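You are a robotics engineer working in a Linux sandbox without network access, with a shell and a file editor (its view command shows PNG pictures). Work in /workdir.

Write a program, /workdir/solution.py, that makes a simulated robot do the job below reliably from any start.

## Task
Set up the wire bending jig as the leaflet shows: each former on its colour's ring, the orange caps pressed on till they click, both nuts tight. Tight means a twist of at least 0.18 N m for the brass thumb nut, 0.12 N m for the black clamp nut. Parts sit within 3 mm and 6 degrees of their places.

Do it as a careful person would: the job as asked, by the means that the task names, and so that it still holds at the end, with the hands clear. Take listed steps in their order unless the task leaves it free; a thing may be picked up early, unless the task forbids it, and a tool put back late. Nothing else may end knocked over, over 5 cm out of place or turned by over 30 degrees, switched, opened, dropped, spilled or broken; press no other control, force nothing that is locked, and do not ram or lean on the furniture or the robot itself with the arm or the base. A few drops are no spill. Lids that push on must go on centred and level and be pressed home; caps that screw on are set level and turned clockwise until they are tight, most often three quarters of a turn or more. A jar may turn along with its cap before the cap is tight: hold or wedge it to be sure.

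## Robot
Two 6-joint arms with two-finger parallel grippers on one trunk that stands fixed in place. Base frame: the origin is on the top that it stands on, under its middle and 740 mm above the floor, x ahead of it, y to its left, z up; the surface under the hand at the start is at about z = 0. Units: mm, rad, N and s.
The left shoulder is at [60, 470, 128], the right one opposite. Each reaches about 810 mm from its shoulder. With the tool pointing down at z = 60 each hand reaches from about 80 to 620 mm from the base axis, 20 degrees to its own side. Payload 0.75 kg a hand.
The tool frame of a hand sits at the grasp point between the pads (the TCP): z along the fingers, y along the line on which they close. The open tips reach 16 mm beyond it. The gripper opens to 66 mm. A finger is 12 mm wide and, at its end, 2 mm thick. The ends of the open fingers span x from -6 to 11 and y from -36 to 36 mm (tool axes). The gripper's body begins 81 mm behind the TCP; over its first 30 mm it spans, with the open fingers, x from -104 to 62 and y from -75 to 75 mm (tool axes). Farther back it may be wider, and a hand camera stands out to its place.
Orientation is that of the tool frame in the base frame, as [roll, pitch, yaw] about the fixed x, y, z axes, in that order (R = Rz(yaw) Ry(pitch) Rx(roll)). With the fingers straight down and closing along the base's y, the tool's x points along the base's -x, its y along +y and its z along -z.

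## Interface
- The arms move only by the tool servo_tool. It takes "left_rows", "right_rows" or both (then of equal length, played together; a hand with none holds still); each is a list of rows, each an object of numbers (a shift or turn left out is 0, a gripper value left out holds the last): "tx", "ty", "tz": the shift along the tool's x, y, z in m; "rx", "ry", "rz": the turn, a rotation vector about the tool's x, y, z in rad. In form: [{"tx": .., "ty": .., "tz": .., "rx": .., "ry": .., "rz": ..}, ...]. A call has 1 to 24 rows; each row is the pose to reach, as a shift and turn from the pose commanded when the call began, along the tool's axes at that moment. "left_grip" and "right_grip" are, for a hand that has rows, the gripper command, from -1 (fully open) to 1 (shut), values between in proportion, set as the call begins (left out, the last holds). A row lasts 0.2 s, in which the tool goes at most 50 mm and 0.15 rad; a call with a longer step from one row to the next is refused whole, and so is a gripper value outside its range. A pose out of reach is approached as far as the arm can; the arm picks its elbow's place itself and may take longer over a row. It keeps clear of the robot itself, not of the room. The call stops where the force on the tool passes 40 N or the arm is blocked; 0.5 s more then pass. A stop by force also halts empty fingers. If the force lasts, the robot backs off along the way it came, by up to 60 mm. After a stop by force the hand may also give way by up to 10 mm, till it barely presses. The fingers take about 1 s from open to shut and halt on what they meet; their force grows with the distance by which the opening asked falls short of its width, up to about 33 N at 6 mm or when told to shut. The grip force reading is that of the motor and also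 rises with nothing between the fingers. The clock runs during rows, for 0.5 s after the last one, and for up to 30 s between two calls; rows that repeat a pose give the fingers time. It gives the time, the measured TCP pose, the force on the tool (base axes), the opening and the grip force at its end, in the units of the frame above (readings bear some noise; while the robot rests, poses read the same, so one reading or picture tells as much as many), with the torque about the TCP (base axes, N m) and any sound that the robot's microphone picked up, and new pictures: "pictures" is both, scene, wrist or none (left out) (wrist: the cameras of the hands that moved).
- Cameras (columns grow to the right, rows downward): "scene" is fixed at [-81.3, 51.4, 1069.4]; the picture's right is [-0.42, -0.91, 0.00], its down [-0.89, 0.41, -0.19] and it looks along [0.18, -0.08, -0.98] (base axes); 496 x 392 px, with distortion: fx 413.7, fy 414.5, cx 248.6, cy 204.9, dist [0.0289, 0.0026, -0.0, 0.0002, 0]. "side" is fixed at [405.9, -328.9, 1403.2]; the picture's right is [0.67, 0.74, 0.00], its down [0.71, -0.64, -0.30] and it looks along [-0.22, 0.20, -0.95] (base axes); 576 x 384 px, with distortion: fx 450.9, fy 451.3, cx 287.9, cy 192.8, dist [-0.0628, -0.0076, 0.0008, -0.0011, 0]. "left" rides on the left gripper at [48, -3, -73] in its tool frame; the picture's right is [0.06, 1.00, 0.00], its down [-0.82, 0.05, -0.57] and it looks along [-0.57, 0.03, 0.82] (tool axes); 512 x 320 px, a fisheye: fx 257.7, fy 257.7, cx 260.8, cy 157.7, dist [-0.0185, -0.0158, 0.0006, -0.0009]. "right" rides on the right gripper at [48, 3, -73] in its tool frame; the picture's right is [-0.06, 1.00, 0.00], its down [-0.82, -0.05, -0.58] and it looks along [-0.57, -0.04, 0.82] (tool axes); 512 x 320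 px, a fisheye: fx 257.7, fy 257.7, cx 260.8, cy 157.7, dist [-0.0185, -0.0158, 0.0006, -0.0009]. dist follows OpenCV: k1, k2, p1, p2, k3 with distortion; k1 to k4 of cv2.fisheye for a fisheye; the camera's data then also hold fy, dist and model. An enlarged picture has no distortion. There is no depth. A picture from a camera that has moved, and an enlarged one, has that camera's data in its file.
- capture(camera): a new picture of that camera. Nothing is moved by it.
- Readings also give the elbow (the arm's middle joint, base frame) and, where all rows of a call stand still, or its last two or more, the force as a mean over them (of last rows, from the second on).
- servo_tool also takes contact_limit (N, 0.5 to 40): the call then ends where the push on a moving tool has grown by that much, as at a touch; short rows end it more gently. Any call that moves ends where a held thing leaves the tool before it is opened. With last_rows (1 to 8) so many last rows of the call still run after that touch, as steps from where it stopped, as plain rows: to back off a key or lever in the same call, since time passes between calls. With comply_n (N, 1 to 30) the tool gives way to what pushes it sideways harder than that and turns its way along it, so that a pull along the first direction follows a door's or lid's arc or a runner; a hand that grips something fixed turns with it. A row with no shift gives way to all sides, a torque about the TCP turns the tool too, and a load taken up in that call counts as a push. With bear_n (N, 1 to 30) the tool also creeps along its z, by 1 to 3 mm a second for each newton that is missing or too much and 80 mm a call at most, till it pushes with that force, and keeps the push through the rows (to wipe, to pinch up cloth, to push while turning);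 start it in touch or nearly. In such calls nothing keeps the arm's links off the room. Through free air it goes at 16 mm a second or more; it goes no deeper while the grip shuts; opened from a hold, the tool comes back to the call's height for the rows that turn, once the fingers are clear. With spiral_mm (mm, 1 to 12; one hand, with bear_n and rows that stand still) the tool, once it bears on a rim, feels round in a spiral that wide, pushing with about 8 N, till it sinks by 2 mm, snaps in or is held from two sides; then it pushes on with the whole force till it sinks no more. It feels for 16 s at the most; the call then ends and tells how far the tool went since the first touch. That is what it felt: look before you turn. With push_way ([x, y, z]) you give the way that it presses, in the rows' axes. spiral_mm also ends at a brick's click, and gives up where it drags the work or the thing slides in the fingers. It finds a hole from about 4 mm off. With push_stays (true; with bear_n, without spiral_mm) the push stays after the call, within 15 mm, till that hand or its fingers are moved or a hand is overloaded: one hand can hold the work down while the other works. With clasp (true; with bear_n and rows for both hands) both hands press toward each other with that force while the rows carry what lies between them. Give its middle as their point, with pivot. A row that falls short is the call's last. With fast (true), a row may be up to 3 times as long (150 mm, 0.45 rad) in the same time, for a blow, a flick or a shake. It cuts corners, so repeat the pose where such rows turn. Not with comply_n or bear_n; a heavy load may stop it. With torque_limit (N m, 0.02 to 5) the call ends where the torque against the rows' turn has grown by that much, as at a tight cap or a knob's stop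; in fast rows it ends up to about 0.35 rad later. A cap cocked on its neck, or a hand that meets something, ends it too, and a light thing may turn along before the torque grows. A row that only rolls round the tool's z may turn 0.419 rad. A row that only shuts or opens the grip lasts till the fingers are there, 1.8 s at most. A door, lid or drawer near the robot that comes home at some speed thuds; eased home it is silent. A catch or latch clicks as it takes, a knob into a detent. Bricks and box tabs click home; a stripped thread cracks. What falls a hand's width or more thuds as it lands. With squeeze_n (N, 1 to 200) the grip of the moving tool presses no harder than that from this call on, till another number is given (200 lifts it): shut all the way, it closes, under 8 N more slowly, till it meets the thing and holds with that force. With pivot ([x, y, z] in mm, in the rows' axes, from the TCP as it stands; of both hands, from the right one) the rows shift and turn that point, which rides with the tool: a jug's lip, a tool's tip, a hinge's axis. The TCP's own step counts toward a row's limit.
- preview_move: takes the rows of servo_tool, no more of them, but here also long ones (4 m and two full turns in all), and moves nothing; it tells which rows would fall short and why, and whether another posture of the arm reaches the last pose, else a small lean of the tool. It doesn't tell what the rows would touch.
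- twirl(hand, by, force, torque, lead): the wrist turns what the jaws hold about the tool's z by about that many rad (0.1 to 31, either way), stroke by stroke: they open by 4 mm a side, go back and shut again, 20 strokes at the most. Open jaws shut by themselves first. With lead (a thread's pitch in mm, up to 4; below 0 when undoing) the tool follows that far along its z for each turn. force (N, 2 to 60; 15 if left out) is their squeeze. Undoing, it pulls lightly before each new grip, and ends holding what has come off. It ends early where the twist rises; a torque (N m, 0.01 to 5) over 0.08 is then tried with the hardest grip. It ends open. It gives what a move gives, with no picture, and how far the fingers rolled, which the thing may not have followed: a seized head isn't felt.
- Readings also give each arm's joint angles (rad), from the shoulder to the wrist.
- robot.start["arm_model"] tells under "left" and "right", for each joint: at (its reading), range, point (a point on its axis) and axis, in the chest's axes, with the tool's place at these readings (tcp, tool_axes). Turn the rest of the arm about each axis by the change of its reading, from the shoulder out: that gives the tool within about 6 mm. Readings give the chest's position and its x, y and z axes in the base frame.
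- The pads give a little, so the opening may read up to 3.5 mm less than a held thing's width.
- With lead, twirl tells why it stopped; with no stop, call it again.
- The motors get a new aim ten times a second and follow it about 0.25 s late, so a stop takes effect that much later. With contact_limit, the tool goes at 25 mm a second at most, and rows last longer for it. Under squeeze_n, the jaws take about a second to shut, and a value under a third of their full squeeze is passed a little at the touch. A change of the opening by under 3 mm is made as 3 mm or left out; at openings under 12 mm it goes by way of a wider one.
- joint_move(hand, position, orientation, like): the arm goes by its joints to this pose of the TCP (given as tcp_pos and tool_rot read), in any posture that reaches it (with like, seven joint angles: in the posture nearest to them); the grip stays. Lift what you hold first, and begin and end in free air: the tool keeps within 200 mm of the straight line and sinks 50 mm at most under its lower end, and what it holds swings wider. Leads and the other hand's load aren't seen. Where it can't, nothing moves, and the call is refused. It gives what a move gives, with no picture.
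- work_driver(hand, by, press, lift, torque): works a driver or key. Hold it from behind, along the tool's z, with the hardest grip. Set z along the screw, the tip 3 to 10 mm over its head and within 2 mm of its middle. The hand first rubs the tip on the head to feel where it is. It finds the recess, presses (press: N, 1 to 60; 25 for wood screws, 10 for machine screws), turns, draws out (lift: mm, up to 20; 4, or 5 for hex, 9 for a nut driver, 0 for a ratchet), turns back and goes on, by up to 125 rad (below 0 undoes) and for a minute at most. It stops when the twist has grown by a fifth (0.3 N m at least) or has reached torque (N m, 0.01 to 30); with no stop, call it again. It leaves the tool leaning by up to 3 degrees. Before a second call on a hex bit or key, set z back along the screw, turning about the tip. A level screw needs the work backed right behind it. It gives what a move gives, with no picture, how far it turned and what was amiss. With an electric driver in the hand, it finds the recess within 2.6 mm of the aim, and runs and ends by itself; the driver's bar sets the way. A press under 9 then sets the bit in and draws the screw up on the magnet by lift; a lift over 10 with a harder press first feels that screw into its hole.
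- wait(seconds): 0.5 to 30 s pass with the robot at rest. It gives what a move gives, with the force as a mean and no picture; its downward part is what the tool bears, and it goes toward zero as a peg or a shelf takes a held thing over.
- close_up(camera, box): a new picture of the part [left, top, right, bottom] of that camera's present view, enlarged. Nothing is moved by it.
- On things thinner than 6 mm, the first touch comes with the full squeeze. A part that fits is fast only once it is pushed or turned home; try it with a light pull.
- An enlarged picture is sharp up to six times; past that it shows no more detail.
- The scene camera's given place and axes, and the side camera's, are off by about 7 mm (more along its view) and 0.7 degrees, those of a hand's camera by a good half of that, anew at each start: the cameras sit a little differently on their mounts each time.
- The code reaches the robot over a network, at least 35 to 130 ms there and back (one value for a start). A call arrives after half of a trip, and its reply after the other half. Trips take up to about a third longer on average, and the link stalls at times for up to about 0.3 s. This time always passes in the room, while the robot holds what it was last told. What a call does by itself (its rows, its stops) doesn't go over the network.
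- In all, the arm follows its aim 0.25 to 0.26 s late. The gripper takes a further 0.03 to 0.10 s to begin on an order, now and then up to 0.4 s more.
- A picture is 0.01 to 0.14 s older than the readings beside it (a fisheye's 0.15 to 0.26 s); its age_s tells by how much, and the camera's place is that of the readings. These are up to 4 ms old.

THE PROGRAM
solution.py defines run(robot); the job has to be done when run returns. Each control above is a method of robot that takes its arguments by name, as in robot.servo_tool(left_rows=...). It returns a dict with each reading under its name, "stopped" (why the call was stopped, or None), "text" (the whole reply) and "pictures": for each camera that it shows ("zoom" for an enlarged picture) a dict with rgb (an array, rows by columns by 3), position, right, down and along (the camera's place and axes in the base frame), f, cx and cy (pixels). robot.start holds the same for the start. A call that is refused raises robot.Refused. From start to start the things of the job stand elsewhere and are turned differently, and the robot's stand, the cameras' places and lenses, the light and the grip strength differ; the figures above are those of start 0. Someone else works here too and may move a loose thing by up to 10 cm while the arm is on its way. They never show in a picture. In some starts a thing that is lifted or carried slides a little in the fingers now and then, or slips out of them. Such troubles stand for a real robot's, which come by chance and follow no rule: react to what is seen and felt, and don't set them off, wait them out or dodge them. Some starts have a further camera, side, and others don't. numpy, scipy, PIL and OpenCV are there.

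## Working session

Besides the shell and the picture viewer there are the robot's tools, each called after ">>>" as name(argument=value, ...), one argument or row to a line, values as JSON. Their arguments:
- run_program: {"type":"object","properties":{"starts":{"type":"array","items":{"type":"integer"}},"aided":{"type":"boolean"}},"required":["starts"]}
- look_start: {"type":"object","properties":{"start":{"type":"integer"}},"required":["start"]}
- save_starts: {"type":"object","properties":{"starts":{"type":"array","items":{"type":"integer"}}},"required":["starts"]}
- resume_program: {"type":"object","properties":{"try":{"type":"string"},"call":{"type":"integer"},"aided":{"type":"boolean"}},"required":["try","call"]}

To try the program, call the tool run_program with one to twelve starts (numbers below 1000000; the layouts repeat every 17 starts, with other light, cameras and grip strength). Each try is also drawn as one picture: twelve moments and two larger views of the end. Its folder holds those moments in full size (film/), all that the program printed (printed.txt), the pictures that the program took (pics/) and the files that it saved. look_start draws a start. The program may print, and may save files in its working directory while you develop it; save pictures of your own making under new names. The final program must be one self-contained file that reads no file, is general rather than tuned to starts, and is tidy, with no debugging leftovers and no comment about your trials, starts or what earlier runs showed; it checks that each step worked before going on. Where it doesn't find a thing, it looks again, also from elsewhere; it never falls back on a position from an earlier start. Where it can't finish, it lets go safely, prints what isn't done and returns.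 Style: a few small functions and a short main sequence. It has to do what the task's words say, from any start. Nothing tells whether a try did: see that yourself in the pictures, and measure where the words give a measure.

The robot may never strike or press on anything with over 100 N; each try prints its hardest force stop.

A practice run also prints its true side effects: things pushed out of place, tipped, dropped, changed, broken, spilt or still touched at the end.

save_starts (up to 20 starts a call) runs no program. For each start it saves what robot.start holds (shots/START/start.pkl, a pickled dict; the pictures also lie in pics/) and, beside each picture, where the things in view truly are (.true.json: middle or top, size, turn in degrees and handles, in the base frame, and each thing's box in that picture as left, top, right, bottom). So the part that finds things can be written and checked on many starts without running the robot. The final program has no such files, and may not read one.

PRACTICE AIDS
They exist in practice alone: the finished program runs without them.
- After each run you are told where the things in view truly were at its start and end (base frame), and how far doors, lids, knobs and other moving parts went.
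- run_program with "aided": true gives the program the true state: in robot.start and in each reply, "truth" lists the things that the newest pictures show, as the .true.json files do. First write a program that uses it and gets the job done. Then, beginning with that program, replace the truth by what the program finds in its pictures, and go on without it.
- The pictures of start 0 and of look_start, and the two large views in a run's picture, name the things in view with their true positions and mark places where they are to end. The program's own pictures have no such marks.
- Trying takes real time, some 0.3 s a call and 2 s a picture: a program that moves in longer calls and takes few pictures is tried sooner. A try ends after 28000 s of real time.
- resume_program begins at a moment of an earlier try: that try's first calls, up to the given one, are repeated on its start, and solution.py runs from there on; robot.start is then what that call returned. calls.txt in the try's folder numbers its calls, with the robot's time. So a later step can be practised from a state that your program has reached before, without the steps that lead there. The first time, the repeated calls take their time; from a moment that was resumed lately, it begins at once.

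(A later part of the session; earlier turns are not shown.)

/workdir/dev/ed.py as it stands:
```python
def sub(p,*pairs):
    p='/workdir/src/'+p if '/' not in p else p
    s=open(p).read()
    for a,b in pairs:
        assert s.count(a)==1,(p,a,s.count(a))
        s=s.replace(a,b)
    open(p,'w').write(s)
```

>>> run_program(
  starts=[1,2,4,5,7,8,9,10,11,12,13,14],
  aided=true,
)

```text
start 1: the program ran to its end; ended at 127 s after 94 calls; force stops 0; side effects: none; picture: runs/015_start1/film.png
truly, at the start (base frame, mm): wire jig plate middle [230.0, -55.0, 35.0], turned -90.0 degrees; gold wire spool middle [318.0, 313.0, 25.0], turned -90.0 degrees; brown brake disc middle [320.0, 247.0, 15.0], turned -90.0 degrees; steel roller middle [263.0, 376.0, 7.0], turned 81.0 degrees; steel roller middle [170.0, 321.0, 12.0], turned 4.0 degrees; steel roller middle [262.0, 195.0, 17.0], turned -90.0 degrees; red former middle [360.0, -303.0, 17.0], turned -91.0 degrees; yellow former middle [315.0, -366.0, 20.0], turned -87.0 degrees; green former middle [336.0, -468.0, 16.0], turned -144.0 degrees; blue former middle [247.0, -297.0, 20.0], turned -87.0 degrees; purple former middle [379.0, -429.0, 10.0], turned -176.0 degrees; slotted wire guide middle [237.0, -485.0, 16.0], turned -16.0 degrees; brass thumb nut middle [320.0, 187.0, 18.0], turned -90.0 degrees; orange axle cap middle [331.0, 372.0, 8.0], turned 53.0 degrees; orange axle cap middle [376.0, 202.0, 9.0], turned -85.0 degrees; orange axle cap middle [219.0, 333.0, 18.0], turned -51.0 degrees
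truly, at the end (base frame, mm): wire jig plate middle [230.0, -55.0, 35.0], turned -90.0 degrees; gold wire spool middle [318.0, 313.0, 25.0], turned -90.0 degrees; brown brake disc middle [320.0, 247.0, 15.0], turned -90.0 degrees; steel roller middle [263.0, 376.0, 7.0], turned 81.0 degrees; steel roller middle [170.0, 321.0, 12.0], turned 4.0 degrees; steel roller middle [262.0, 195.0, 17.0], turned -90.0 degrees; red former middle [360.0, -303.0, 17.0], turned -91.0 degrees; yellow former middle [315.0, -366.0, 20.0], turned -87.0 degrees; green former middle [336.0, -468.0, 16.0], turned -144.0 degrees; blue former middle [247.0, -297.0, 20.0], turned -87.0 degrees; purple former middle [379.0, -429.0, 10.0], turned -176.0 degrees; slotted wire guide middle [237.0, -485.0, 16.0], turned -16.0 degrees; brass thumb nut middle [320.0, 187.0, 18.0], turned -90.0 degrees; orange axle cap middle [331.0, 372.0, 8.0], turned 53.0 degrees; orange axle cap middle [376.0, 202.0, 9.0], turned -85.0 degrees; orange axle cap middle [219.0, 333.0, 18.0], turned -51.0 degrees
Trying the black clamp nut again: the fingers did not get round it.
Stopped: row 6 steps farther than a row can; nothing moved. Not fitted: black clamp nut, slotted wire guide, steel roller, steel roller, steel roller, orange axle cap, orange axle cap, orange axle cap, purple former, blue former, green former, yellow former, red former, gold wire spool, brown brake disc, brass thumb nut
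real 132 cpu 16 pics 36

start 2: the program ran to its end; ended at 1425 s after 738 calls; force stops 0; side effects: none; picture: runs/015_start2/film.png
truly, at the start (base frame, mm): wire jig plate middle [330.0, -5.0, 35.0], turned -90.0 degrees; gold wire spool middle [479.0, 426.0, 15.0], turned 92.0 degrees; brown brake disc middle [275.0, 426.0, 5.0], turned -88.0 degrees; steel roller middle [321.0, 427.0, 7.0], turned 64.0 degrees; steel roller middle [424.0, 360.0, 17.0], turned -63.0 degrees; steel roller middle [456.0, 237.0, 17.0], turned -174.0 degrees; red former middle [420.0, -253.0, 20.0], turned -90.0 degrees; yellow former middle [422.0, -323.0, 20.0], turned -90.0 degrees; green former middle [448.0, -402.0, 20.0], turned -161.0 degrees; blue former middle [365.0, -411.0, 20.0], turned 1.0 degrees; purple former middle [487.0, -357.0, 9.0], turned 94.0 degrees; slotted wire guide middle [310.0, -280.0, 26.0], turned 0.0 degrees; brass thumb nut middle [481.0, 301.0, 8.0], turned 25.0 degrees; orange axle cap middle [412.0, 416.0, 8.0], turned 47.0 degrees; orange axle cap middle [417.0, 242.0, 18.0], turned 163.0 degrees; orange axle cap middle [371.0, 423.0, 8.0], turned -25.0 degrees
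truly, at the end (base frame, mm): wire jig plate middle [330.0, -5.0, 35.0], turned -90.0 degrees; gold wire spool middle [358.0, 125.0, 31.0], turned 93.0 degrees; brown brake disc middle [358.0, 125.0, 51.0], turned -155.0 degrees; steel roller middle [314.0, 29.0, 23.0], turned 165.0 degrees; steel roller middle [354.0, 3.0, 23.0], turned 83.0 degrees; steel roller middle [354.0, 53.0, 23.0], turned -7.0 degrees; red former middle [366.0, -68.0, 26.0], turned -62.0 degrees; yellow former middle [292.0, -88.0, 26.0], turned -53.0 degrees; green former middle [376.0, -131.0, 26.0], turned 155.0 degrees; blue former middle [328.0, -151.0, 26.0], turned 124.0 degrees; purple former middle [284.0, -33.0, 26.0], turned -84.0 degrees; slotted wire guide middle [289.0, 92.0, 32.0], turned -90.0 degrees; brass thumb nut middle [358.0, 125.0, 63.0], turned -115.0 degrees; orange axle cap middle [354.0, 53.0, 38.0], turned -15.0 degrees; orange axle cap middle [314.0, 29.0, 38.0], turned 46.0 degrees; orange axle cap middle [354.0, 3.0, 38.0], turned -104.0 degrees
Trying the purple former again: the fingers did not get round it.
The jig is set up.
real 1303 cpu 55 pics 167

start 4: the program ran to its end; ended at 1371 s after 757 calls; force stops 0; side effects: none; picture: runs/015_start4/film.png
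truly, at the start (base frame, mm): wire jig plate middle [280.0, -5.0, 35.0], turned -90.0 degrees; gold wire spool middle [398.0, 422.0, 21.0], turned 74.0 degrees; brown brake disc middle [370.0, 297.0, 15.0], turned -90.0 degrees; steel roller middle [214.0, 411.0, 7.0], turned -97.0 degrees; steel roller middle [313.0, 381.0, 17.0], turned 91.0 degrees; steel roller middle [312.0, 245.0, 17.0], turned -90.0 degrees; red former middle [428.0, -284.0, 16.0], turned -5.0 degrees; yellow former middle [372.0, -323.0, 20.0], turned -90.0 degrees; green former middle [418.0, -392.0, 17.0], turned 127.0 degrees; blue former middle [308.0, -250.0, 20.0], turned -90.0 degrees; purple former middle [367.0, -431.0, 10.0], turned 114.0 degrees; slotted wire guide middle [372.0, -180.0, 7.0], turned 82.0 degrees; brass thumb nut middle [370.0, 237.0, 18.0], turned -90.0 degrees; orange axle cap middle [217.0, 371.0, 8.0], turned -113.0 degrees; orange axle cap middle [260.0, 305.0, 18.0], turned -90.0 degrees; orange axle cap middle [434.0, 304.0, 8.0], turned -67.0 degrees
truly, at the end (base frame, mm): wire jig plate middle [280.0, -5.0, 35.0], turned -90.0 degrees; gold wire spool middle [398.0, 422.0, 21.0], turned 74.0 degrees; brown brake disc middle [370.0, 297.0, 15.0], turned -90.0 degrees; steel roller middle [264.0, 28.0, 23.0], turned 139.0 degrees; steel roller middle [304.0, 53.0, 23.0], turned 74.0 degrees; steel roller middle [304.0, 3.0, 23.0], turned 130.0 degrees; red former middle [428.0, -284.0, 16.0], turned -5.0 degrees; yellow former middle [372.0, -323.0, 20.0], turned -90.0 degrees; green former middle [418.0, -392.0, 17.0], turned 127.0 degrees; blue former middle [278.0, -151.0, 26.0], turned -47.0 degrees; purple former middle [234.0, -33.0, 26.0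], turned -161.0 degrees; slotted wire guide middle [240.0, 93.0, 32.0], turned 90.0 degrees; brass thumb nut middle [370.0, 237.0, 18.0], turned -90.0 degrees; orange axle cap middle [264.0, 29.0, 38.0], turned -95.0 degrees; orange axle cap middle [304.0, 53.0, 38.0], turned 173.0 degrees; orange axle cap middle [304.0, 3.0, 38.0], turned 15.0 degrees
Trying the slotted wire guide again: the fingers did not get round it.
Trying the slotted wire guide again: the fingers did not get round it.
Trying the slotted wire guide again: the fingers did not get round it.
Trying the slotted wire guide again: the fingers did not get round it.
Trying the slotted wire guide again: the fingers did not get round it.
Trying the steel roller again: the left arm was stopped in row 6 (left hand): the held thing left the tool; the commanded pose is now the measured one.
Stopped: row 2 steps farther than a row can; nothing moved. Not fitted: green former, yellow former, red former, gold wire spool, brown brake disc, brass thumb nut
real 1128 cpu 103 pics 174

start 5: the program ran to its end; ended at 1568 s after 806 calls; force stops 0; side effects: none; picture: runs/015_start5/film.png
truly, at the start (base frame, mm): wire jig plate middle [230.0, -5.0, 35.0], turned -90.0 degrees; gold wire spool middle [373.0, 392.0, 22.0], turned 89.0 degrees; brown brake disc middle [320.0, 297.0, 15.0], turned -90.0 degrees; steel roller middle [207.0, 415.0, 13.0], turned 89.0 degrees; steel roller middle [262.0, 305.0, 17.0], turned -90.0 degrees; steel roller middle [265.0, 400.0, 17.0], turned 90.0 degrees; red former middle [372.0, -235.0, 17.0], turned -116.0 degrees; yellow former middle [322.0, -323.0, 20.0], turned -90.0 degrees; green former middle [373.0, -437.0, 10.0], turned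 21.0 degrees; blue former middle [258.0, -250.0, 20.0], turned -90.0 degrees; purple former middle [382.0, -359.0, 9.0], turned 95.0 degrees; slotted wire guide middle [370.0, -308.0, 16.0], turned 6.0 degrees; brass thumb nut middle [381.0, 243.0, 8.0], turned -169.0 degrees; orange axle cap middle [210.0, 365.0, 18.0], turned -90.0 degrees; orange axle cap middle [320.0, 188.0, 9.0], turned -4.0 degrees; orange axle cap middle [210.0, 245.0, 18.0], turned -90.0 degrees
truly, at the end (base frame, mm): wire jig plate middle [230.0, -5.0, 35.0], turned -90.0 degrees; gold wire spool middle [258.0, 124.0, 31.0], turned -32.0 degrees; brown brake disc middle [258.0, 125.0, 51.0], turned -125.0 degrees; steel roller middle [254.0, 53.0, 23.0], turned 168.0 degrees; steel roller middle [214.0, 29.0, 23.0], turned -51.0 degrees; steel roller middle [254.0, 3.0, 23.0], turned -171.0 degrees; red former middle [265.0, -67.0, 26.0], turned 73.0 degrees; yellow former middle [192.0, -87.0, 26.0], turned -1.0 degrees; green former middle [276.0, -131.0, 26.0], turned 61.0 degrees; blue former middle [228.0, -151.0, 26.0], turned 35.0 degrees; purple former middle [184.0, -33.0, 26.0], turned 95.0 degrees; slotted wire guide middle [190.0, 93.0, 32.0], turned -90.0 degrees; brass thumb nut middle [258.0, 125.0, 63.0], turned -100.0 degrees; orange axle cap middle [254.0, 53.0, 38.0], turned -5.0 degrees; orange axle cap middle [214.0, 29.0, 38.0], turned -29.0 degrees; orange axle cap middle [254.0, 3.0, 38.0], turned 71.0 degrees
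Trying the green former again: the green former cannot be put down as it is held.
The jig is set up.
real 1434 cpu 63 pics 177

start 7: the program ran to its end; ended at 782 s after 395 calls; force stops 0; side effects: none; picture: runs/015_start7/film.png
truly, at the start (base frame, mm): wire jig plate middle [230.0, -105.0, 35.0], turned -90.0 degrees; gold wire spool middle [318.0, 263.0, 25.0], turned -90.0 degrees; brown brake disc middle [378.0, 191.0, 5.0], turned 8.0 degrees; steel roller middle [252.0, 303.0, 17.0], turned -142.0 degrees; steel roller middle [375.0, 283.0, 7.0], turned 117.0 degrees; steel roller middle [262.0, 145.0, 17.0], turned -90.0 degrees; red former middle [366.0, -328.0, 18.0], turned 159.0 degrees; yellow former middle [377.0, -420.0, 15.0], turned 129.0 degrees; green former middle [371.0, -480.0, 16.0], turned 75.0 degrees; blue former middle [258.0, -350.0, 20.0], turned -90.0 degrees; purple former middle [317.0, -490.0, 20.0], turned -1.0 degrees; slotted wire guide middle [210.0, -380.0, 26.0], turned 0.0 degrees; brass thumb nut middle [367.0, 130.0, 14.0], turned -25.0 degrees; orange axle cap middle [209.0, 294.0, 18.0], turned -44.0 degrees; orange axle cap middle [166.0, 320.0, 8.0], turned 31.0 degrees; orange axle cap middle [210.0, 145.0, 18.0], turned -90.0 degrees
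truly, at the end (base frame, mm): wire jig plate middle [230.0, -105.0, 35.0], turned -90.0 degrees; gold wire spool middle [318.0, 263.0, 25.0], turned -90.0 degrees; brown brake disc middle [378.0, 191.0, 5.0], turned 8.0 degrees; steel roller middle [252.0, 303.0, 17.0], turned -142.0 degrees; steel roller middle [254.0, -97.0, 23.0], turned 43.0 degrees; steel roller middle [214.0, -71.0, 23.0], turned 153.0 degrees; red former middle [386.0, -275.0, 10.0], turned -175.0 degrees; yellow former middle [377.0, -420.0, 15.0], turned 129.0 degrees; green former middle [371.0, -480.0, 16.0], turned 75.0 degrees; blue former middle [258.0, -350.0, 20.0], turned -90.0 degrees; purple former middle [317.0, -490.0, 20.0], turned -1.0 degrees; slotted wire guide middle [190.0, -7.0, 32.0], turned -90.0 degrees; brass thumb nut middle [367.0, 130.0, 13.0], turned -25.0 degrees; orange axle cap middle [209.0, 294.0, 18.0], turned -44.0 degrees; orange axle cap middle [166.0, 320.0, 8.0], turned 31.0 degrees; orange axle cap middle [210.0, 145.0, 18.0], turned -90.0 degrees
Stopped: no steel roller was found. Not fitted: steel roller, orange axle cap, orange axle cap, orange axle cap, purple former, blue former, green former, yellow former, red former, gold wire spool, brown brake disc, brass thumb nut
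real 648 cpu 34 pics 118

start 8: the program ran to its end; ended at 1637 s after 921 calls; force stops 0; side effects: none; picture: runs/015_start8/film.png
truly, at the start (base frame, mm): wire jig plate middle [230.0, -5.0, 35.0], turned -90.0 degrees; gold wire spool middle [318.0, 363.0, 25.0], turned -90.0 degrees; brown brake disc middle [320.0, 297.0, 15.0], turned -90.0 degrees; steel roller middle [198.0, 421.0, 7.0], turned 161.0 degrees; steel roller middle [262.0, 385.0, 17.0], turned 6.0 degrees; steel roller middle [366.0, 199.0, 13.0], turned -19.0 degrees; red former middle [365.0, -194.0, 17.0], turned 64.0 degrees; yellow former middle [214.0, -427.0, 10.0], turned -5.0 degrees; green former middle [378.0, -397.0, 15.0], turned -50.0 degrees; blue former middle [316.0, -294.0, 20.0], turned -126.0 degrees; purple former middle [302.0, -391.0, 20.0], turned 53.0 degrees; slotted wire guide middle [397.0, -315.0, 7.0], turned -45.0 degrees; brass thumb nut middle [320.0, 237.0, 18.0], turned -90.0 degrees; orange axle cap middle [210.0, 365.0, 18.0], turned -90.0 degrees; orange axle cap middle [259.0, 426.0, 8.0], turned 47.0 degrees; orange axle cap middle [210.0, 245.0, 18.0], turned -90.0 degrees
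truly, at the end (base frame, mm): wire jig plate middle [230.0, -5.0, 35.0], turned -90.0 degrees; gold wire spool middle [258.0, 125.0, 31.0], turned 139.0 degrees; brown brake disc middle [258.0, 125.0, 51.0], turned 168.0 degrees; steel roller middle [214.0, 29.0, 23.0], turned -91.0 degrees; steel roller middle [254.0, 3.0, 23.0], turned 18.0 degrees; steel roller middle [254.0, 53.0, 23.0], turned -164.0 degrees; red former middle [266.0, -67.0, 26.0], turned -106.0 degrees; yellow former middle [192.0, -87.0, 26.0], turned -106.0 degrees; green former middle [276.0, -131.0, 26.0], turned -55.0 degrees; blue former middle [227.0, -151.0, 26.0], turned -97.0 degrees; purple former middle [184.0, -33.0, 26.0], turned 63.0 degrees; slotted wire guide middle [190.0, 93.0, 32.0], turned 90.0 degrees; brass thumb nut middle [258.0, 125.0, 63.0], turned -139.0 degrees; orange axle cap middle [254.0, 53.0, 38.0], turned -3.0 degrees; orange axle cap middle [254.0, 3.0, 38.0], turned 175.0 degrees; orange axle cap middle [214.0, 29.0, 38.0], turned -64.0 degrees
Trying the steel roller again: the fingers did not get round it.
Trying the steel roller again: the fingers did not get round it.
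The jig is set up.
real 1480 cpu 64 pics 175

start 9: the program ran to its end; ended at 888 s after 467 calls; force stops 0; side effects: none; picture: runs/015_start9/film.png
truly, at the start (base frame, mm): wire jig plate middle [230.0, -105.0, 35.0], turned -90.0 degrees; gold wire spool middle [318.0, 263.0, 25.0], turned -90.0 degrees; brown brake disc middle [377.0, 97.0, 5.0], turned -159.0 degrees; steel roller middle [262.0, 265.0, 17.0], turned -90.0 degrees; steel roller middle [337.0, 320.0, 7.0], turned 14.0 degrees; steel roller middle [328.0, 161.0, 17.0], turned -2.0 degrees; red former middle [317.0, -351.0, 20.0], turned -86.0 degrees; yellow former middle [327.0, -475.0, 20.0], turned -69.0 degrees; green former middle [308.0, -532.0, 10.0], turned -158.0 degrees; blue former middle [255.0, -352.0, 20.0], turned -86.0 degrees; purple former middle [385.0, -345.0, 9.0], turned 90.0 degrees; slotted wire guide middle [185.0, -559.0, 7.0], turned -21.0 degrees; brass thumb nut middle [229.0, 317.0, 10.0], turned 172.0 degrees; orange axle cap middle [137.0, 305.0, 9.0], turned 81.0 degrees; orange axle cap middle [379.0, 144.0, 8.0], turned -1.0 degrees; orange axle cap middle [381.0, 182.0, 8.0], turned 126.0 degrees
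truly, at the end (base frame, mm): wire jig plate middle [230.0, -105.0, 35.0], turned -90.0 degrees; gold wire spool middle [318.0, 263.0, 25.0], turned -90.0 degrees; brown brake disc middle [377.0, 97.0, 5.0], turned -159.0 degrees; steel roller middle [262.0, 265.0, 17.0], turned -90.0 degrees; steel roller middle [214.0, -71.0, 23.0], turned -10.0 degrees; steel roller middle [254.0, -97.0, 23.0], turned 103.0 degrees; red former middle [316.0, -351.0, 20.0], turned -86.0 degrees; yellow former middle [326.0, -475.0, 20.0], turned -69.0 degrees; green former middle [308.0, -532.0, 10.0], turned -158.0 degrees; blue former middle [254.0, -353.0, 20.0], turned -86.0 degrees; purple former middle [385.0, -345.0, 9.0], turned 90.0 degrees; slotted wire guide middle [190.0, -6.0, 32.0], turned 90.0 degrees; brass thumb nut middle [229.0, 317.0, 10.0], turned 172.0 degrees; orange axle cap middle [137.0, 305.0, 9.0], turned 81.0 degrees; orange axle cap middle [379.0, 144.0, 8.0], turned -1.0 degrees; orange axle cap middle [381.0, 182.0, 8.0], turned 126.0 degrees
Trying the slotted wire guide again: the fingers did not get round it.
Stopped: no steel roller was found. Not fitted: steel roller, orange axle cap, orange axle cap, orange axle cap, purple former, blue former, green former, yellow former, red former, gold wire spool, brown brake disc, brass thumb nut
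real 726 cpu 53 pics 135

start 10: the program ran to its end; ended at 1429 s after 727 calls; force stops 0; side effects: none; picture: runs/015_start10/film.png
truly, at the start (base frame, mm): wire jig plate middle [330.0, -105.0, 35.0], turned -90.0 degrees; gold wire spool middle [307.0, 330.0, 21.0], turned -120.0 degrees; brown brake disc middle [465.0, 299.0, 12.0], turned 81.0 degrees; steel roller middle [469.0, 163.0, 7.0], turned 125.0 degrees; steel roller middle [356.0, 212.0, 17.0], turned -92.0 degrees; steel roller middle [469.0, 235.0, 7.0], turned -122.0 degrees; red former middle [424.0, -346.0, 20.0], turned -93.0 degrees; yellow former middle [429.0, -483.0, 20.0], turned 114.0 degrees; green former middle [481.0, -372.0, 10.0], turned -122.0 degrees; blue former middle [328.0, -515.0, 15.0], turned -123.0 degrees; purple former middle [471.0, -431.0, 10.0], turned 60.0 degrees; slotted wire guide middle [283.0, -532.0, 16.0], turned 141.0 degrees; brass thumb nut middle [432.0, 111.0, 18.0], turned -141.0 degrees; orange axle cap middle [416.0, 320.0, 8.0], turned -22.0 degrees; orange axle cap middle [414.0, 268.0, 18.0], turned 56.0 degrees; orange axle cap middle [302.0, 154.0, 18.0], turned -92.0 degrees
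truly, at the end (base frame, mm): wire jig plate middle [330.0, -105.0, 35.0], turned -90.0 degrees; gold wire spool middle [358.0, 26.0, 31.0], turned 107.0 degrees; brown brake disc middle [358.0, 26.0, 51.0], turned -97.0 degrees; steel roller middle [354.0, -47.0, 23.0], turned 55.0 degrees; steel roller middle [354.0, -97.0, 23.0], turned -16.0 degrees; steel roller middle [314.0, -71.0, 23.0], turned 175.0 degrees; red former middle [365.0, -167.0, 26.0], turned 177.0 degrees; yellow former middle [292.0, -186.0, 26.0], turned -172.0 degrees; green former middle [376.0, -230.0, 26.0], turned -82.0 degrees; blue former middle [328.0, -251.0, 26.0], turned -39.0 degrees; purple former middle [284.0, -132.0, 26.0], turned 111.0 degrees; slotted wire guide middle [290.0, -7.0, 32.0], turned -90.0 degrees; brass thumb nut middle [358.0, 25.0, 63.0], turned 129.0 degrees; orange axle cap middle [354.0, -47.0, 38.0], turned 9.0 degrees; orange axle cap middle [314.0, -71.0, 38.0], turned 126.0 degrees; orange axle cap middle [354.0, -97.0, 38.0], turned -33.0 degrees
Trying the red former again: the right arm was stopped in row 7 (right hand): the held thing left the tool; the commanded pose is now the measured one.
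The jig is set up.
real 1404 cpu 45 pics 154

start 11: the program ran to its end; ended at 525 s after 232 calls; force stops 0; side effects: none; picture: runs/015_start11/film.png
truly, at the start (base frame, mm): wire jig plate middle [230.0, -5.0, 35.0], turned -90.0 degrees; gold wire spool middle [265.0, 396.0, 25.0], turned -13.0 degrees; brown brake disc middle [320.0, 297.0, 15.0], turned -90.0 degrees; steel roller middle [378.0, 390.0, 7.0], turned -81.0 degrees; steel roller middle [371.0, 251.0, 12.0], turned 62.0 degrees; steel roller middle [349.0, 192.0, 7.0], turned -146.0 degrees; red former middle [320.0, -253.0, 20.0], turned -90.0 degrees; yellow former middle [270.0, -436.0, 10.0], turned -70.0 degrees; green former middle [378.0, -396.0, 10.0], turned -122.0 degrees; blue former middle [373.0, -291.0, 10.0], turned 28.0 degrees; purple former middle [345.0, -197.0, 10.0], turned 32.0 degrees; slotted wire guide middle [181.0, -447.0, 7.0], turned 0.0 degrees; brass thumb nut middle [371.0, 302.0, 10.0], turned -14.0 degrees; orange axle cap middle [210.0, 365.0, 18.0], turned -90.0 degrees; orange axle cap middle [164.0, 402.0, 9.0], turned -101.0 degrees; orange axle cap middle [210.0, 245.0, 18.0], turned -90.0 degrees
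truly, at the end (base frame, mm): wire jig plate middle [230.0, -5.0, 35.0], turned -90.0 degrees; gold wire spool middle [265.0, 396.0, 25.0], turned -13.0 degrees; brown brake disc middle [320.0, 297.0, 15.0], turned -90.0 degrees; steel roller middle [378.0, 390.0, 7.0], turned -81.0 degrees; steel roller middle [371.0, 251.0, 12.0], turned 62.0 degrees; steel roller middle [349.0, 192.0, 7.0], turned -146.0 degrees; red former middle [320.0, -253.0, 20.0], turned -90.0 degrees; yellow former middle [270.0, -436.0, 10.0], turned -70.0 degrees; green former middle [378.0, -396.0, 10.0], turned -122.0 degrees; blue former middle [373.0, -291.0, 10.0], turned 28.0 degrees; purple former middle [345.0, -197.0, 10.0], turned 32.0 degrees; slotted wire guide middle [181.0, -447.0, 7.0], turned 0.0 degrees; brass thumb nut middle [371.0, 302.0, 10.0], turned -14.0 degrees; orange axle cap middle [210.0, 365.0, 18.0], turned -90.0 degrees; orange axle cap middle [164.0, 402.0, 9.0], turned -101.0 degrees; orange axle cap middle [210.0, 245.0, 18.0], turned -90.0 degrees
Trying the slotted wire guide again: no way was found to take it.
Trying the slotted wire guide again: no way was found to take it.
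Trying the slotted wire guide again: no way was found to take it.
Trying the slotted wire guide again: no way was found to take it.
Trying the slotted wire guide again: no way was found to take it.
Trying the slotted wire guide again: no way was found to take it.
Trying the slotted wire guide again: no way was found to take it.
Trying the slotted wire guide again: no way was found to take it.
Trying the slotted wire guide again: no way was found to take it.
Trying the slotted wire guide again: no way was found to take it.
Stopped: the slotted wire guide could not be fitted. Not fitted: slotted wire guide, steel roller, steel roller, steel roller, orange axle cap, orange axle cap, orange axle cap, purple former, blue former, green former, yellow former, red former, gold wire spool, brown brake disc, brass thumb nut
real 473 cpu 71 pics 74

start 12: the program ran to its end; ended at 1037 s after 562 calls; force stops 0; side effects: none; picture: runs/015_start12/film.png
truly, at the start (base frame, mm): wire jig plate middle [330.0, -5.0, 35.0], turned -90.0 degrees; gold wire spool middle [470.0, 397.0, 23.0], turned -36.0 degrees; brown brake disc middle [420.0, 297.0, 15.0], turned -90.0 degrees; steel roller middle [397.0, 398.0, 17.0], turned -143.0 degrees; steel roller middle [421.0, 220.0, 17.0], turned 9.0 degrees; steel roller middle [362.0, 245.0, 17.0], turned -90.0 degrees; red former middle [259.0, -430.0, 10.0], turned 137.0 degrees; yellow former middle [361.0, -434.0, 10.0], turned 108.0 degrees; green former middle [412.0, -271.0, 20.0], turned 0.0 degrees; blue former middle [358.0, -250.0, 20.0], turned -90.0 degrees; purple former middle [470.0, -261.0, 10.0], turned -37.0 degrees; slotted wire guide middle [310.0, -280.0, 26.0], turned 0.0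 degrees; brass thumb nut middle [471.0, 195.0, 8.0], turned -152.0 degrees; orange axle cap middle [311.0, 429.0, 8.0], turned 148.0 degrees; orange axle cap middle [478.0, 320.0, 8.0], turned 52.0 degrees; orange axle cap middle [260.0, 423.0, 8.0], turned -180.0 degrees
truly, at the end (base frame, mm): wire jig plate middle [330.0, -5.0, 35.0], turned -90.0 degrees; gold wire spool middle [470.0, 397.0, 22.0], turned -36.0 degrees; brown brake disc middle [420.0, 297.0, 15.0], turned -90.0 degrees; steel roller middle [314.0, 29.0, 23.0], turned -67.0 degrees; steel roller middle [354.0, 3.0, 23.0], turned 100.0 degrees; steel roller middle [354.0, 53.0, 23.0], turned -19.0 degrees; red former middle [259.0, -430.0, 10.0], turned 137.0 degrees; yellow former middle [361.0, -434.0, 10.0], turned 108.0 degrees; green former middle [412.0, -271.0, 20.0], turned 0.0 degrees; blue former middle [358.0, -250.0, 20.0], turned -90.0 degrees; purple former middle [470.0, -261.0, 10.0], turned -37.0 degrees; slotted wire guide middle [290.0, 93.0, 32.0], turned -90.0 degrees; brass thumb nut middle [471.0, 195.0, 8.0], turned -152.0 degrees; orange axle cap middle [357.0, 359.0, 19.0], turned 2.0 degrees; orange axle cap middle [354.0, 3.0, 38.0], turned 114.0 degrees; orange axle cap middle [314.0, 29.0, 38.0], turned -122.0 degrees
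Trying the steel roller again: it would not go down.
Trying the steel roller again: it would not go down.
Stopped: row 2 steps farther than a row can; nothing moved. Not fitted: orange axle cap, purple former, blue former, green former, yellow former, red former, gold wire spool, brown brake disc, brass thumb nut
real 799 cpu 40 pics 108

start 13: the program ran to its end; ended at 818 s after 436 calls; force stops 0; side effects: none; picture: runs/015_start13/film.png
truly, at the start (base frame, mm): wire jig plate middle [280.0, -105.0, 35.0], turned -90.0 degrees; gold wire spool middle [426.0, 309.0, 21.0], turned 158.0 degrees; brown brake disc middle [418.0, 195.0, 12.0], turned 163.0 degrees; steel roller middle [333.0, 289.0, 17.0], turned -24.0 degrees; steel roller middle [390.0, 248.0, 17.0], turned -166.0 degrees; steel roller middle [312.0, 145.0, 17.0], turned -90.0 degrees; red former middle [430.0, -298.0, 10.0], turned 138.0 degrees; yellow former middle [366.0, -460.0, 20.0], turned -178.0 degrees; green former middle [421.0, -486.0, 16.0], turned -75.0 degrees; blue former middle [423.0, -426.0, 15.0], turned -100.0 degrees; purple former middle [359.0, -410.0, 20.0], turned 179.0 degrees; slotted wire guide middle [305.0, -533.0, 16.0], turned 122.0 degrees; brass thumb nut middle [269.0, 327.0, 8.0], turned 89.0 degrees; orange axle cap middle [212.0, 300.0, 8.0], turned -108.0 degrees; orange axle cap middle [375.0, 123.0, 18.0], turned -84.0 degrees; orange axle cap middle [435.0, 116.0, 8.0], turned -63.0 degrees
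truly, at the end (base frame, mm): wire jig plate middle [280.0, -105.0, 35.0], turned -90.0 degrees; gold wire spool middle [477.0, 349.0, 15.0], turned 167.0 degrees; brown brake disc middle [418.0, 195.0, 12.0], turned 163.0 degrees; steel roller middle [304.0, -97.0, 23.0], turned -24.0 degrees; steel roller middle [264.0, -71.0, 23.0], turned -86.0 degrees; steel roller middle [304.0, -47.0, 23.0], turned 95.0 degrees; red former middle [430.0, -298.0, 10.0], turned 138.0 degrees; yellow former middle [366.0, -460.0, 20.0], turned -178.0 degrees; green former middle [421.0, -486.0, 16.0], turned -75.0 degrees; blue former middle [423.0, -426.0, 15.0], turned -100.0 degrees; purple former middle [359.0, -410.0, 20.0], turned 179.0 degrees; slotted wire guide middle [240.0, -7.0, 32.0], turned 90.0 degrees; brass thumb nut middle [269.0, 327.0, 8.0], turned 89.0 degrees; orange axle cap middle [212.0, 300.0, 8.0], turned -108.0 degrees; orange axle cap middle [264.0, -71.0, 38.0], turned -2.0 degrees; orange axle cap middle [304.0, -97.0, 38.0], turned 159.0 degrees
Stopped: no orange axle cap was found. Not fitted: orange axle cap, purple former, blue former, green former, yellow former, red former, gold wire spool, brown brake disc, brass thumb nut
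real 660 cpu 42 pics 134

start 14: the program ran to its end; ended at 1575 s after 834 calls; force stops 0; side effects: none; picture: runs/015_start14/film.png
truly, at the start (base frame, mm): wire jig plate middle [230.0, -5.0, 35.0], turned -90.0 degrees; gold wire spool middle [326.0, 398.0, 25.0], turned 61.0 degrees; brown brake disc middle [350.0, 290.0, 15.0], turned 153.0 degrees; steel roller middle [264.0, 375.0, 17.0], turned 99.0 degrees; steel roller middle [371.0, 211.0, 12.0], turned -49.0 degrees; steel roller middle [262.0, 245.0, 17.0], turned -90.0 degrees; red former middle [346.0, -228.0, 20.0], turned 32.0 degrees; yellow former middle [349.0, -317.0, 20.0], turned -81.0 degrees; green former middle [371.0, -417.0, 16.0], turned 80.0 degrees; blue former middle [320.0, -370.0, 20.0], turned -108.0 degrees; purple former middle [260.0, -310.0, 20.0], turned -90.0 degrees; slotted wire guide middle [210.0, -280.0, 26.0], turned 0.0 degrees; brass thumb nut middle [320.0, 237.0, 18.0], turned -90.0 degrees; orange axle cap middle [210.0, 365.0, 18.0], turned -90.0 degrees; orange axle cap middle [203.0, 425.0, 8.0], turned 51.0 degrees; orange axle cap middle [210.0, 245.0, 18.0], turned -90.0 degrees
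truly, at the end (base frame, mm): wire jig plate middle [230.0, -5.0, 35.0], turned -90.0 degrees; gold wire spool middle [258.0, 124.0, 31.0], turned 13.0 degrees; brown brake disc middle [258.0, 124.0, 51.0], turned 77.0 degrees; steel roller middle [214.0, 29.0, 23.0], turned 37.0 degrees; steel roller middle [254.0, 53.0, 23.0], turned -164.0 degrees; steel roller middle [254.0, 4.0, 23.0], turned 36.0 degrees; red former middle [266.0, -67.0, 26.0], turned -1.0 degrees; yellow former middle [192.0, -87.0, 26.0], turned -17.0 degrees; green former middle [276.0, -131.0, 26.0], turned -126.0 degrees; blue former middle [228.0, -150.0, 26.0], turned 66.0 degrees; purple former middle [184.0, -33.0, 26.0], turned 13.0 degrees; slotted wire guide middle [190.0, 94.0, 32.0], turned -90.0 degrees; brass thumb nut middle [258.0, 125.0, 63.0], turned -67.0 degrees; orange axle cap middle [214.0, 29.0, 38.0], turned -8.0 degrees; orange axle cap middle [254.0, 53.0, 38.0], turned 133.0 degrees; orange axle cap middle [254.0, 3.0, 38.0], turned 72.0 degrees
Trying the steel roller again: it would not go down.
The jig is set up.
real 1478 cpu 49 pics 158
```

```bash
cd /workdir; grep -E "survey|locate|=====|part " runs/015_start9/dev.txt | sed -E 's/ +/ /g' | cut -c1-420 | tail -22 | head -14; for s in 1 4 12; do echo == $s; tail -5 runs/015_start$s/dev.txt | sed -E 's/ +/ /g'| cut -c1-200; done
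```

```text
[293 586s #69] ===== steel roller
[298 595s #71] part steel roller [103.85 427.61 2.43] 6 0.49 TRUE [107. 425. 7.] 0
[338 655s #76] ===== steel roller
[342 662s #78] locate steel roller [-22.09 170.64 31.79] 0.12
[346 669s #80] locate steel roller [ 40.29 115.56 38.01] 0.08
[354 680s #84] survey [('blue f', 25, -247, 0.42), ('red fo', 86, -246, 0.4), ('yellow', 97, -370, 0.37), ('green ', 78, -427, 0.35), ('purple', 155, -240, 0.28), ('orange', 150, 249, 0.36), ('orange', 152, 287, 0.33), ('brass ', -1, 423, 0.3), ('brown ', 149, 201, 0.29), ('gold w', 90, 379, 0.26), ('orange', -94, 410, 0.23), ('steel ', -51, 83, 0.19)] hints [('steel ', 78, 328, 0.18), ('steel ', 57, 42, 0.17), ('ste
[361 699s #86] locate steel roller [-48.39 78.14 29.18] 0.15
[367 714s #88] locate steel roller [ 77.07 324.07 22.33] 0.1
[372 726s #90] locate steel roller [55.93 43.53 27.99] 0.19
[377 738s #92] locate steel roller [ 80.02 156.62 23.4 ] 0.15
[385 747s #96] survey [('blue f', 25, -247, 0.42), ('red fo', 86, -246, 0.4), ('yellow', 97, -370, 0.37), ('green ', 78, -427, 0.35), ('purple', 155, -240, 0.28), ('steel ', 31, 371, 0.43), ('orange', 152, 286, 0.41), ('orange', 149, 248, 0.38), ('brown ', 148, 200, 0.34), ('brass ', -1, 423, 0.32), ('gold w', 78, 377, 0.3), ('orange', -93, 409, 0.19)] hints [('gold w', 196, 114, 0.3), ('steel ', 120, 368, 0.2), ('st
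[389 754s #98] locate steel roller [118.8 367.44 10.7 ] 0.2
[393 764s #100] locate steel roller [229.76 231.52 31.24] 0.11
[416 797s #111] survey [('blue f', 25, -247, 0.42), ('red fo', 86, -246, 0.4), ('yellow', 97, -370, 0.37), ('green ', 78, -427, 0.35), ('purple', 155, -240, 0.28), ('orange', 152, 286, 0.41), ('orange', 149, 248, 0.38), ('brown ', 148, 200, 0.34), ('brass ', -1, 423, 0.32), ('gold w', 78, 377, 0.3), ('orange', -93, 409, 0.19), ('steel ', -240, 95, 0.16)] hints [('steel ', 64, -164, 0.14), ('steel ', -65, -178, 0.14),
== 1
[88 122s #36] >> preview_move None ['right hand would fall short: row 6, 7, 8, 9, 10 (row 6: joint 6 at its end (1 is at the shoulder); short by 0.0 mm and 2.496 rad; another posture of the arm reache
[89 122s #36] >> preview_move None ['right hand would fall short: row 6, 7, 8, 9, 10 (row 6: joint 6 at its end (1 is at the shoulder); short by 1.0 mm and 2.025 rad; another posture of the arm reache
[90 122s #36] >> preview_move None ['right hand would fall short: row 6, 7, 8, 9, 10 (row 6: joint 6 at its end (1 is at the shoulder); short by 1.0 mm and 2.374 rad; no clear posture reaches the last
[91 122s #36] >> preview_move None ['right hand would fall short: row 6, 7, 8, 9, 10 (row 6: joint 6 at its end (1 is at the shoulder); short by 1.0 mm and 2.286 rad; another posture of the arm reache
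[92 122s #36] >> preview_move None ['every row is in reach']
== 4
[746 1355s #171] sink [-0.63 -0.16 0.52] [-2.3, -2.4, -0.3] 23.9
[749 1359s #172] resight 0.43 [-0.71 -0.23 0.88]
[749 1359s #172] ===== green former
[753 1366s #174] part green former [ 137.8 -387.14 16.87] 31 0.45 TRUE [ 138. -387. 17.] 32
[755 1369s #174] >> preview_move None ['every row is in reach']
== 12
[550 1013s #106] hold 0.16 [-0.18 0.04 0.29] slid 0.18 [-0.62 0.06 0.79] -1.47
[551 1015s #106] goal [ 30. 365. 18.86] [-0. -1. 0.] lean 64.31 strain 2.57 miss [1.07 0.24 5.26] elbow 2.02
[552 1017s #106] sink [0.46 0.1 0.97] [-1.8, -0.6, 1.7] 16.8
[558 1029s #108] part orange axle cap [ 28.04 364.03 18.47] 85 0.42 TRUE [ 27. 364. 19.] 86
[560 1034s #108] >> preview_move None ['every row is in reach']
```

```bash
cd /workdir; ls shots | head -30 | tr '\n' ' '; python3 - <<'E'
import sys; sys.path.insert(0,'dev')
import cv2,glob,numpy as np
ims=[]
for n in (3,7,9,10,13,16):
    f=glob.glob(f'shots/{n}/pics/*scene.png')[0]; im=cv2.imread(f); cv2.putText(im,str(n),(5,25),0,.8,(0,255,255),2); ims.append(cv2.resize(im,(460,364)))
cv2.imwrite('dev/v.png',np.vstack([np.hstack(ims[:3]),np.hstack(ims[3:])]))
E
```

```text
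0 1 10 1000 11 12 123456 13 14 15 16 17 2 21 3 34 38 4 5 5003 6 7 77777 8 9 999999 
```

View /workdir/dev/v.png

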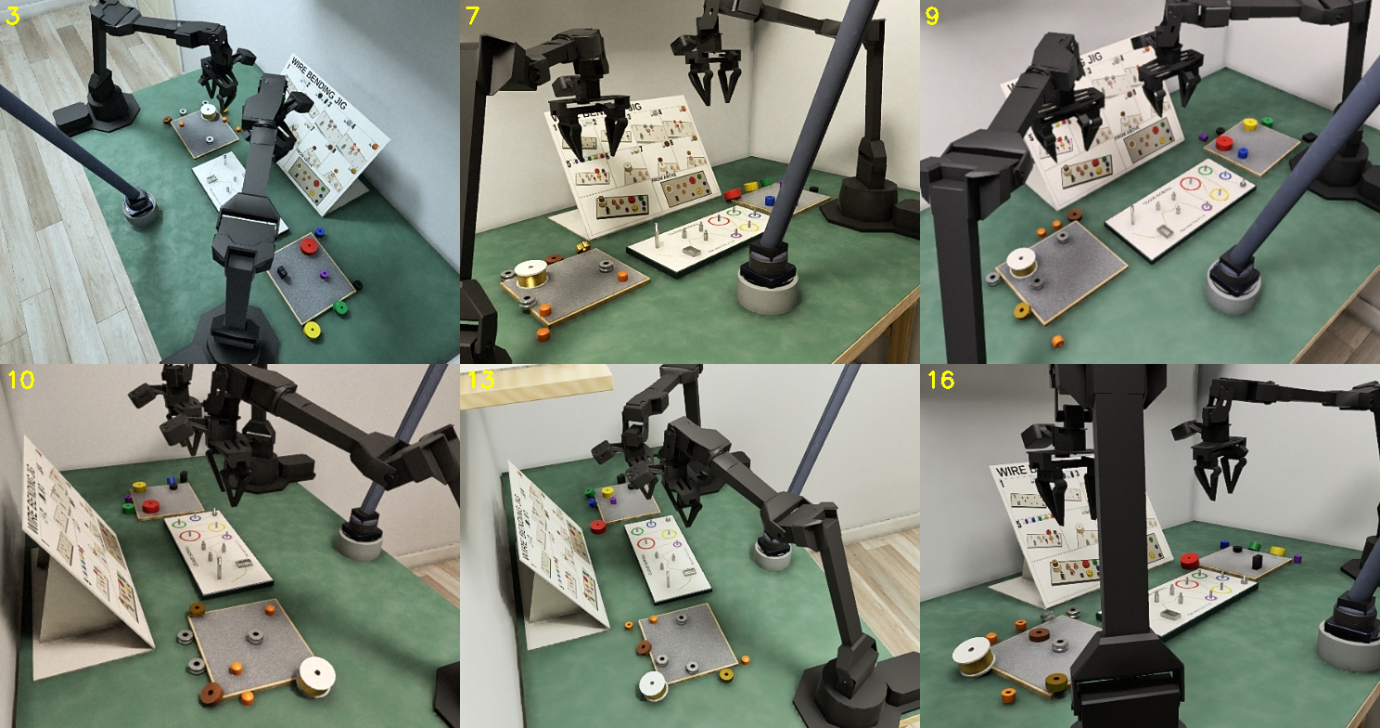

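```bash
cd /workdir; python3 - <<'E'
import cv2,glob,numpy as np
ims=[]
for n in (0,1,2,4,5,6,8,11,12,14,15,17,21,34,38,1000,5003,77777,123456,999999):
    f=glob.glob(f'shots/{n}/pics/*left.png')[0]; im=cv2.imread(f); cv2.putText(im,str(n),(5,25),0,.8,(0,255,255),2); ims.append(cv2.resize(im,(280,175)))
cv2.imwrite('dev/v.png',np.vstack([np.hstack(ims[i:i+5]) for i in range(0,20,5)]))
E
grep -l "leant" runs/*/dev.txt runs/*/printed.txt; cat runs/015_start*/dev.txt | grep ">>" | sed -E 's/^[^>]*>>//; s/[0-9.]+/N/g; s/(N, )+N/N/g' | cut -c1-170 | sort | uniq -c | sort -rn | head -30
```

```text
    151  preview_move None ['every row is in reach']
     36  preview_move None ["left hand would fall short: row N (row N: the arm would meet the robot's body; short by N mm and N rad; no clear posture reaches the last pose from h
     35  preview_move None ['left hand would fall short: row N (row N: joint N at its end (N is at the shoulder); short by N mm and N rad; no clear posture reaches the last pose 
     22  servo_tool None ['heard: snap']
     22  preview_move None ['right hand would fall short: row N (row N: joint N at its end (N is at the shoulder); short by N mm and N rad; another posture of the arm reaches the
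     12  preview_move None ['left hand would fall short: row N (row N: joint N at its end (N is at the shoulder); short by N mm and N rad; another posture of the arm reaches the 
     11  servo_tool stopped in row N (right hand): the torque grew by the amount asked; the commanded pose is now the measured one ['stopped in row N (right hand): the torque gre
     11  preview_move None ['left hand would fall short: row N (row N: the arm would meet the other arm; short by N mm and N rad; no clear posture reaches the last pose from here
      9  preview_move None ['right hand would fall short: row N (row N: joint N at its end (N is at the shoulder); short by N mm and N rad; no clear posture reaches the last pose
      7  servo_tool stopped in row N (left hand): the torque grew by the amount asked; the commanded pose is now the measured one ['stopped in row N (left hand): the torque grew 
      7  preview_move None ["right hand would fall short: row N (row N: the arm would meet the robot's body; short by N mm and N rad; no clear posture reaches the last pose from 
      5  servo_tool None ["left hand out of reach, approached as far as the arm can: row N (row N: the arm would meet the robot's body; short by N mm and N rad)"]
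      1  servo_tool stopped in row N (right hand): the held thing left the tool; the commanded pose is now the measured one ['stopped in row N (right hand): the held thing left t
      1  servo_tool stopped in row N (left hand): the held thing left the tool; the commanded pose is now the measured one ['stopped in row N (left hand): the held thing left the
      1  servo_tool None ['right hand out of reach, approached as far as the arm can: row N (row N: joint N at its end (N is at the shoulder); short by N mm and N rad)']
```

View /workdir/dev/v.png

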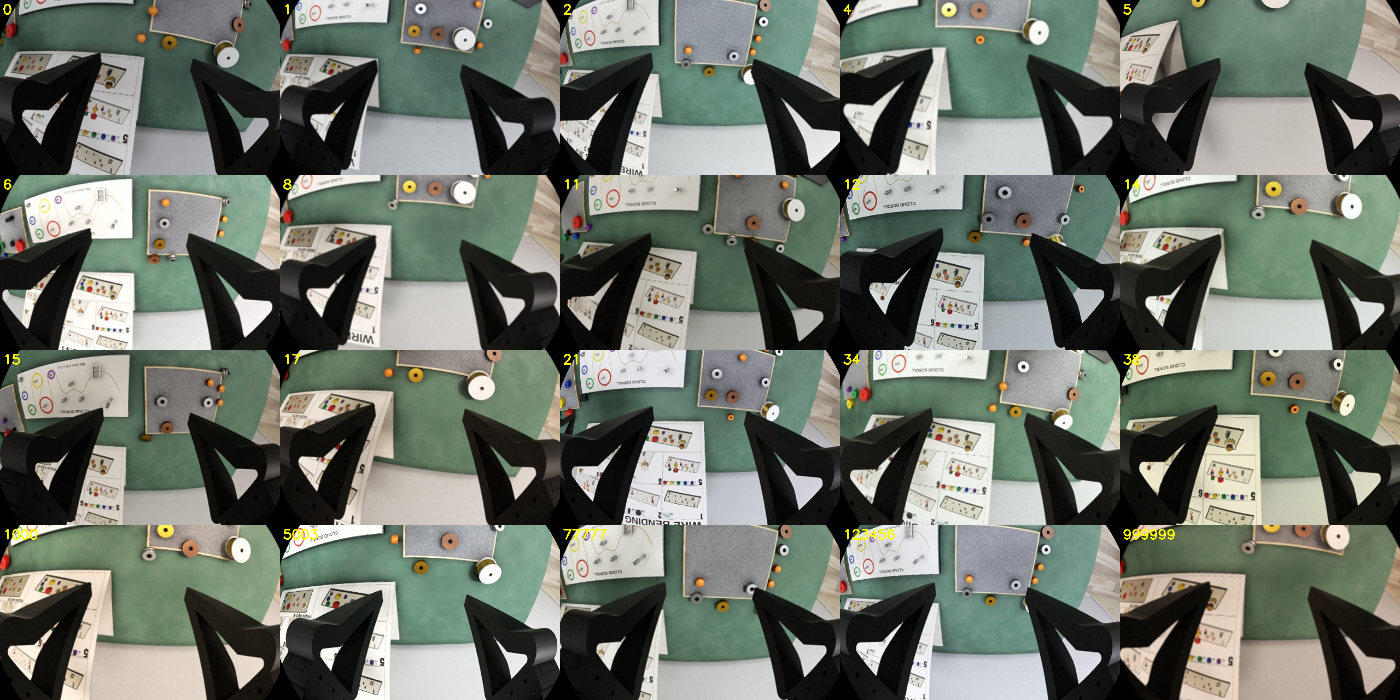

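```bash
cd /workdir; g(){ sed -E 's/ +/ /g; s/\[ /[/g' runs/$1/dev.txt | grep -v preview_move | grep -B$3 -A${4:-0} -E "$2" | cut -c1-${5:-150}; }; for s in 4 8 2 9 1; do echo == $s; g 015_start$s "SETBACK the fingers" 4 | grep -v SETBACK; done; grep -l "out of reach" runs/015*/dev.txt
```

```text
== 4
[194 435s #47] part slotted wire guide [-135.58 -145.86 6.64] 90 0.36 TRUE [-135. -146. 7.] 90
[197 443s #47] grasp right strain 8.69 lean 40.32 slant 50.0 own 118.11
[198 443s #48] resight 0.37 [0.72 -0.69 -0.81]
[205 455s #48] UNSETTLED [-2.01 2.19 3.51] 32.9
--
[211 465s #50] part slotted wire guide [-135.66 -146.55 6.71] 91 0.36 TRUE [-135. -146. 7.] 90
[214 476s #50] grasp right strain 7.7 lean 40.69 slant 50.0 own 117.8
[215 476s #51] resight 0.36 [0.56 0.4 -0.42]
[216 478s #51] UNSETTLED [-3.24 1.76 3.56] 33.4
--
[222 488s #53] part slotted wire guide [-135.12 -145.7 6.69] 89 0.34 TRUE [-135. -146. 7.] 90
[225 499s #53] grasp right strain 5.95 lean 39.2 slant 50.0 own 117.84
[226 499s #54] resight 0.37 [-0.23 -1.13 -0.66]
[233 510s #54] UNSETTLED [-1.95 2.22 3.51] 36.8
--
[239 521s #56] part slotted wire guide [-135.87 -146.12 6.96] 91 0.37 TRUE [-135. -146. 7.] 90
[242 532s #56] grasp right strain 5.86 lean 40.75 slant 50.0 own 118.34
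[243 532s #57] resight 0.34 [0.81 0.12 -0.72]
[244 535s #57] UNSETTLED [-4.48 1.51 3.61] 34.5
--
[271 584s #64] part slotted wire guide [-133.84 -142.91 6.9 ] 89 0.39 TRUE [-134. -142. 7.] 90
[274 596s #64] grasp right strain 5.34 lean 39.41 slant 50.0 own 127.61
[275 596s #65] resight 0.34 [0.68 0.34 -0.77]
[276 599s #65] UNSETTLED [0.11 3.08 5.43] 34.5
== 8
[319 637s #75] grasp left strain 8.39 lean 31.58 slant 30.0 own 5.56
[320 637s #76] resight 0.42 [-0.39 1.81 0.05]
[321 638s #76] >> servo_tool None ["left hand out of reach, approached as far as the arm can: row 3 (row 3: the arm would meet the robot's body; short
[321 638s #76] UNSETTLED [2.22 -4.9 7.97] 36.1
--
[339 656s #78] grasp left strain 5.78 lean 31.62 slant 30.0 own 4.47
[340 656s #79] resight 0.42 [-0.35 1.66 -0.35]
[341 657s #79] >> servo_tool None ["left hand out of reach, approached as far as the arm can: row 3 (row 3: the arm would meet the robot's body; short
[341 657s #79] UNSETTLED [3.73 -4.14 7.68] 36.1
== 2
[412 782s #105] part purple former [0.7 -280.3 18.95] 91 0.35 TRUE [2. -280. 19.] 90
[415 792s #105] grasp right strain 1.84 lean 41.48 slant 50.0 own 141.94
[416 792s #106] resight 0.32 [-0.35 0.27 -0.26]
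[417 794s #106] UNSETTLED [0.32 8.52 2.81] 28.8
== 9
[195 418s #45] part slotted wire guide [-134.54 -39.79 7.09] 90 0.37 TRUE [-135. -40. 7.] 90
[198 428s #45] grasp right strain 3.86 lean 39.72 slant 50.0 own 143.09
[199 428s #46] resight 0.42 [0.88 -0.13 -0.33]
[206 439s #46] UNSETTLED [2.59 0.09 2.78] 34.6
== 1
[68 94s #33] part black clamp nut [-46.53 -417.43 9.31] 49 0.34 TRUE
[76 105s #33] grasp right strain 6.79 lean 46.24 slant 20.0 own -0.13
[77 105s #34] resight 0.33 [1.17 0.63 0.48]
[78 108s #34] UNSETTLED [4.25 -5.61 5.57] 32.4
runs/015_start14/dev.txt
runs/015_start2/dev.txt
runs/015_start4/dev.txt
runs/015_start8/dev.txt
```

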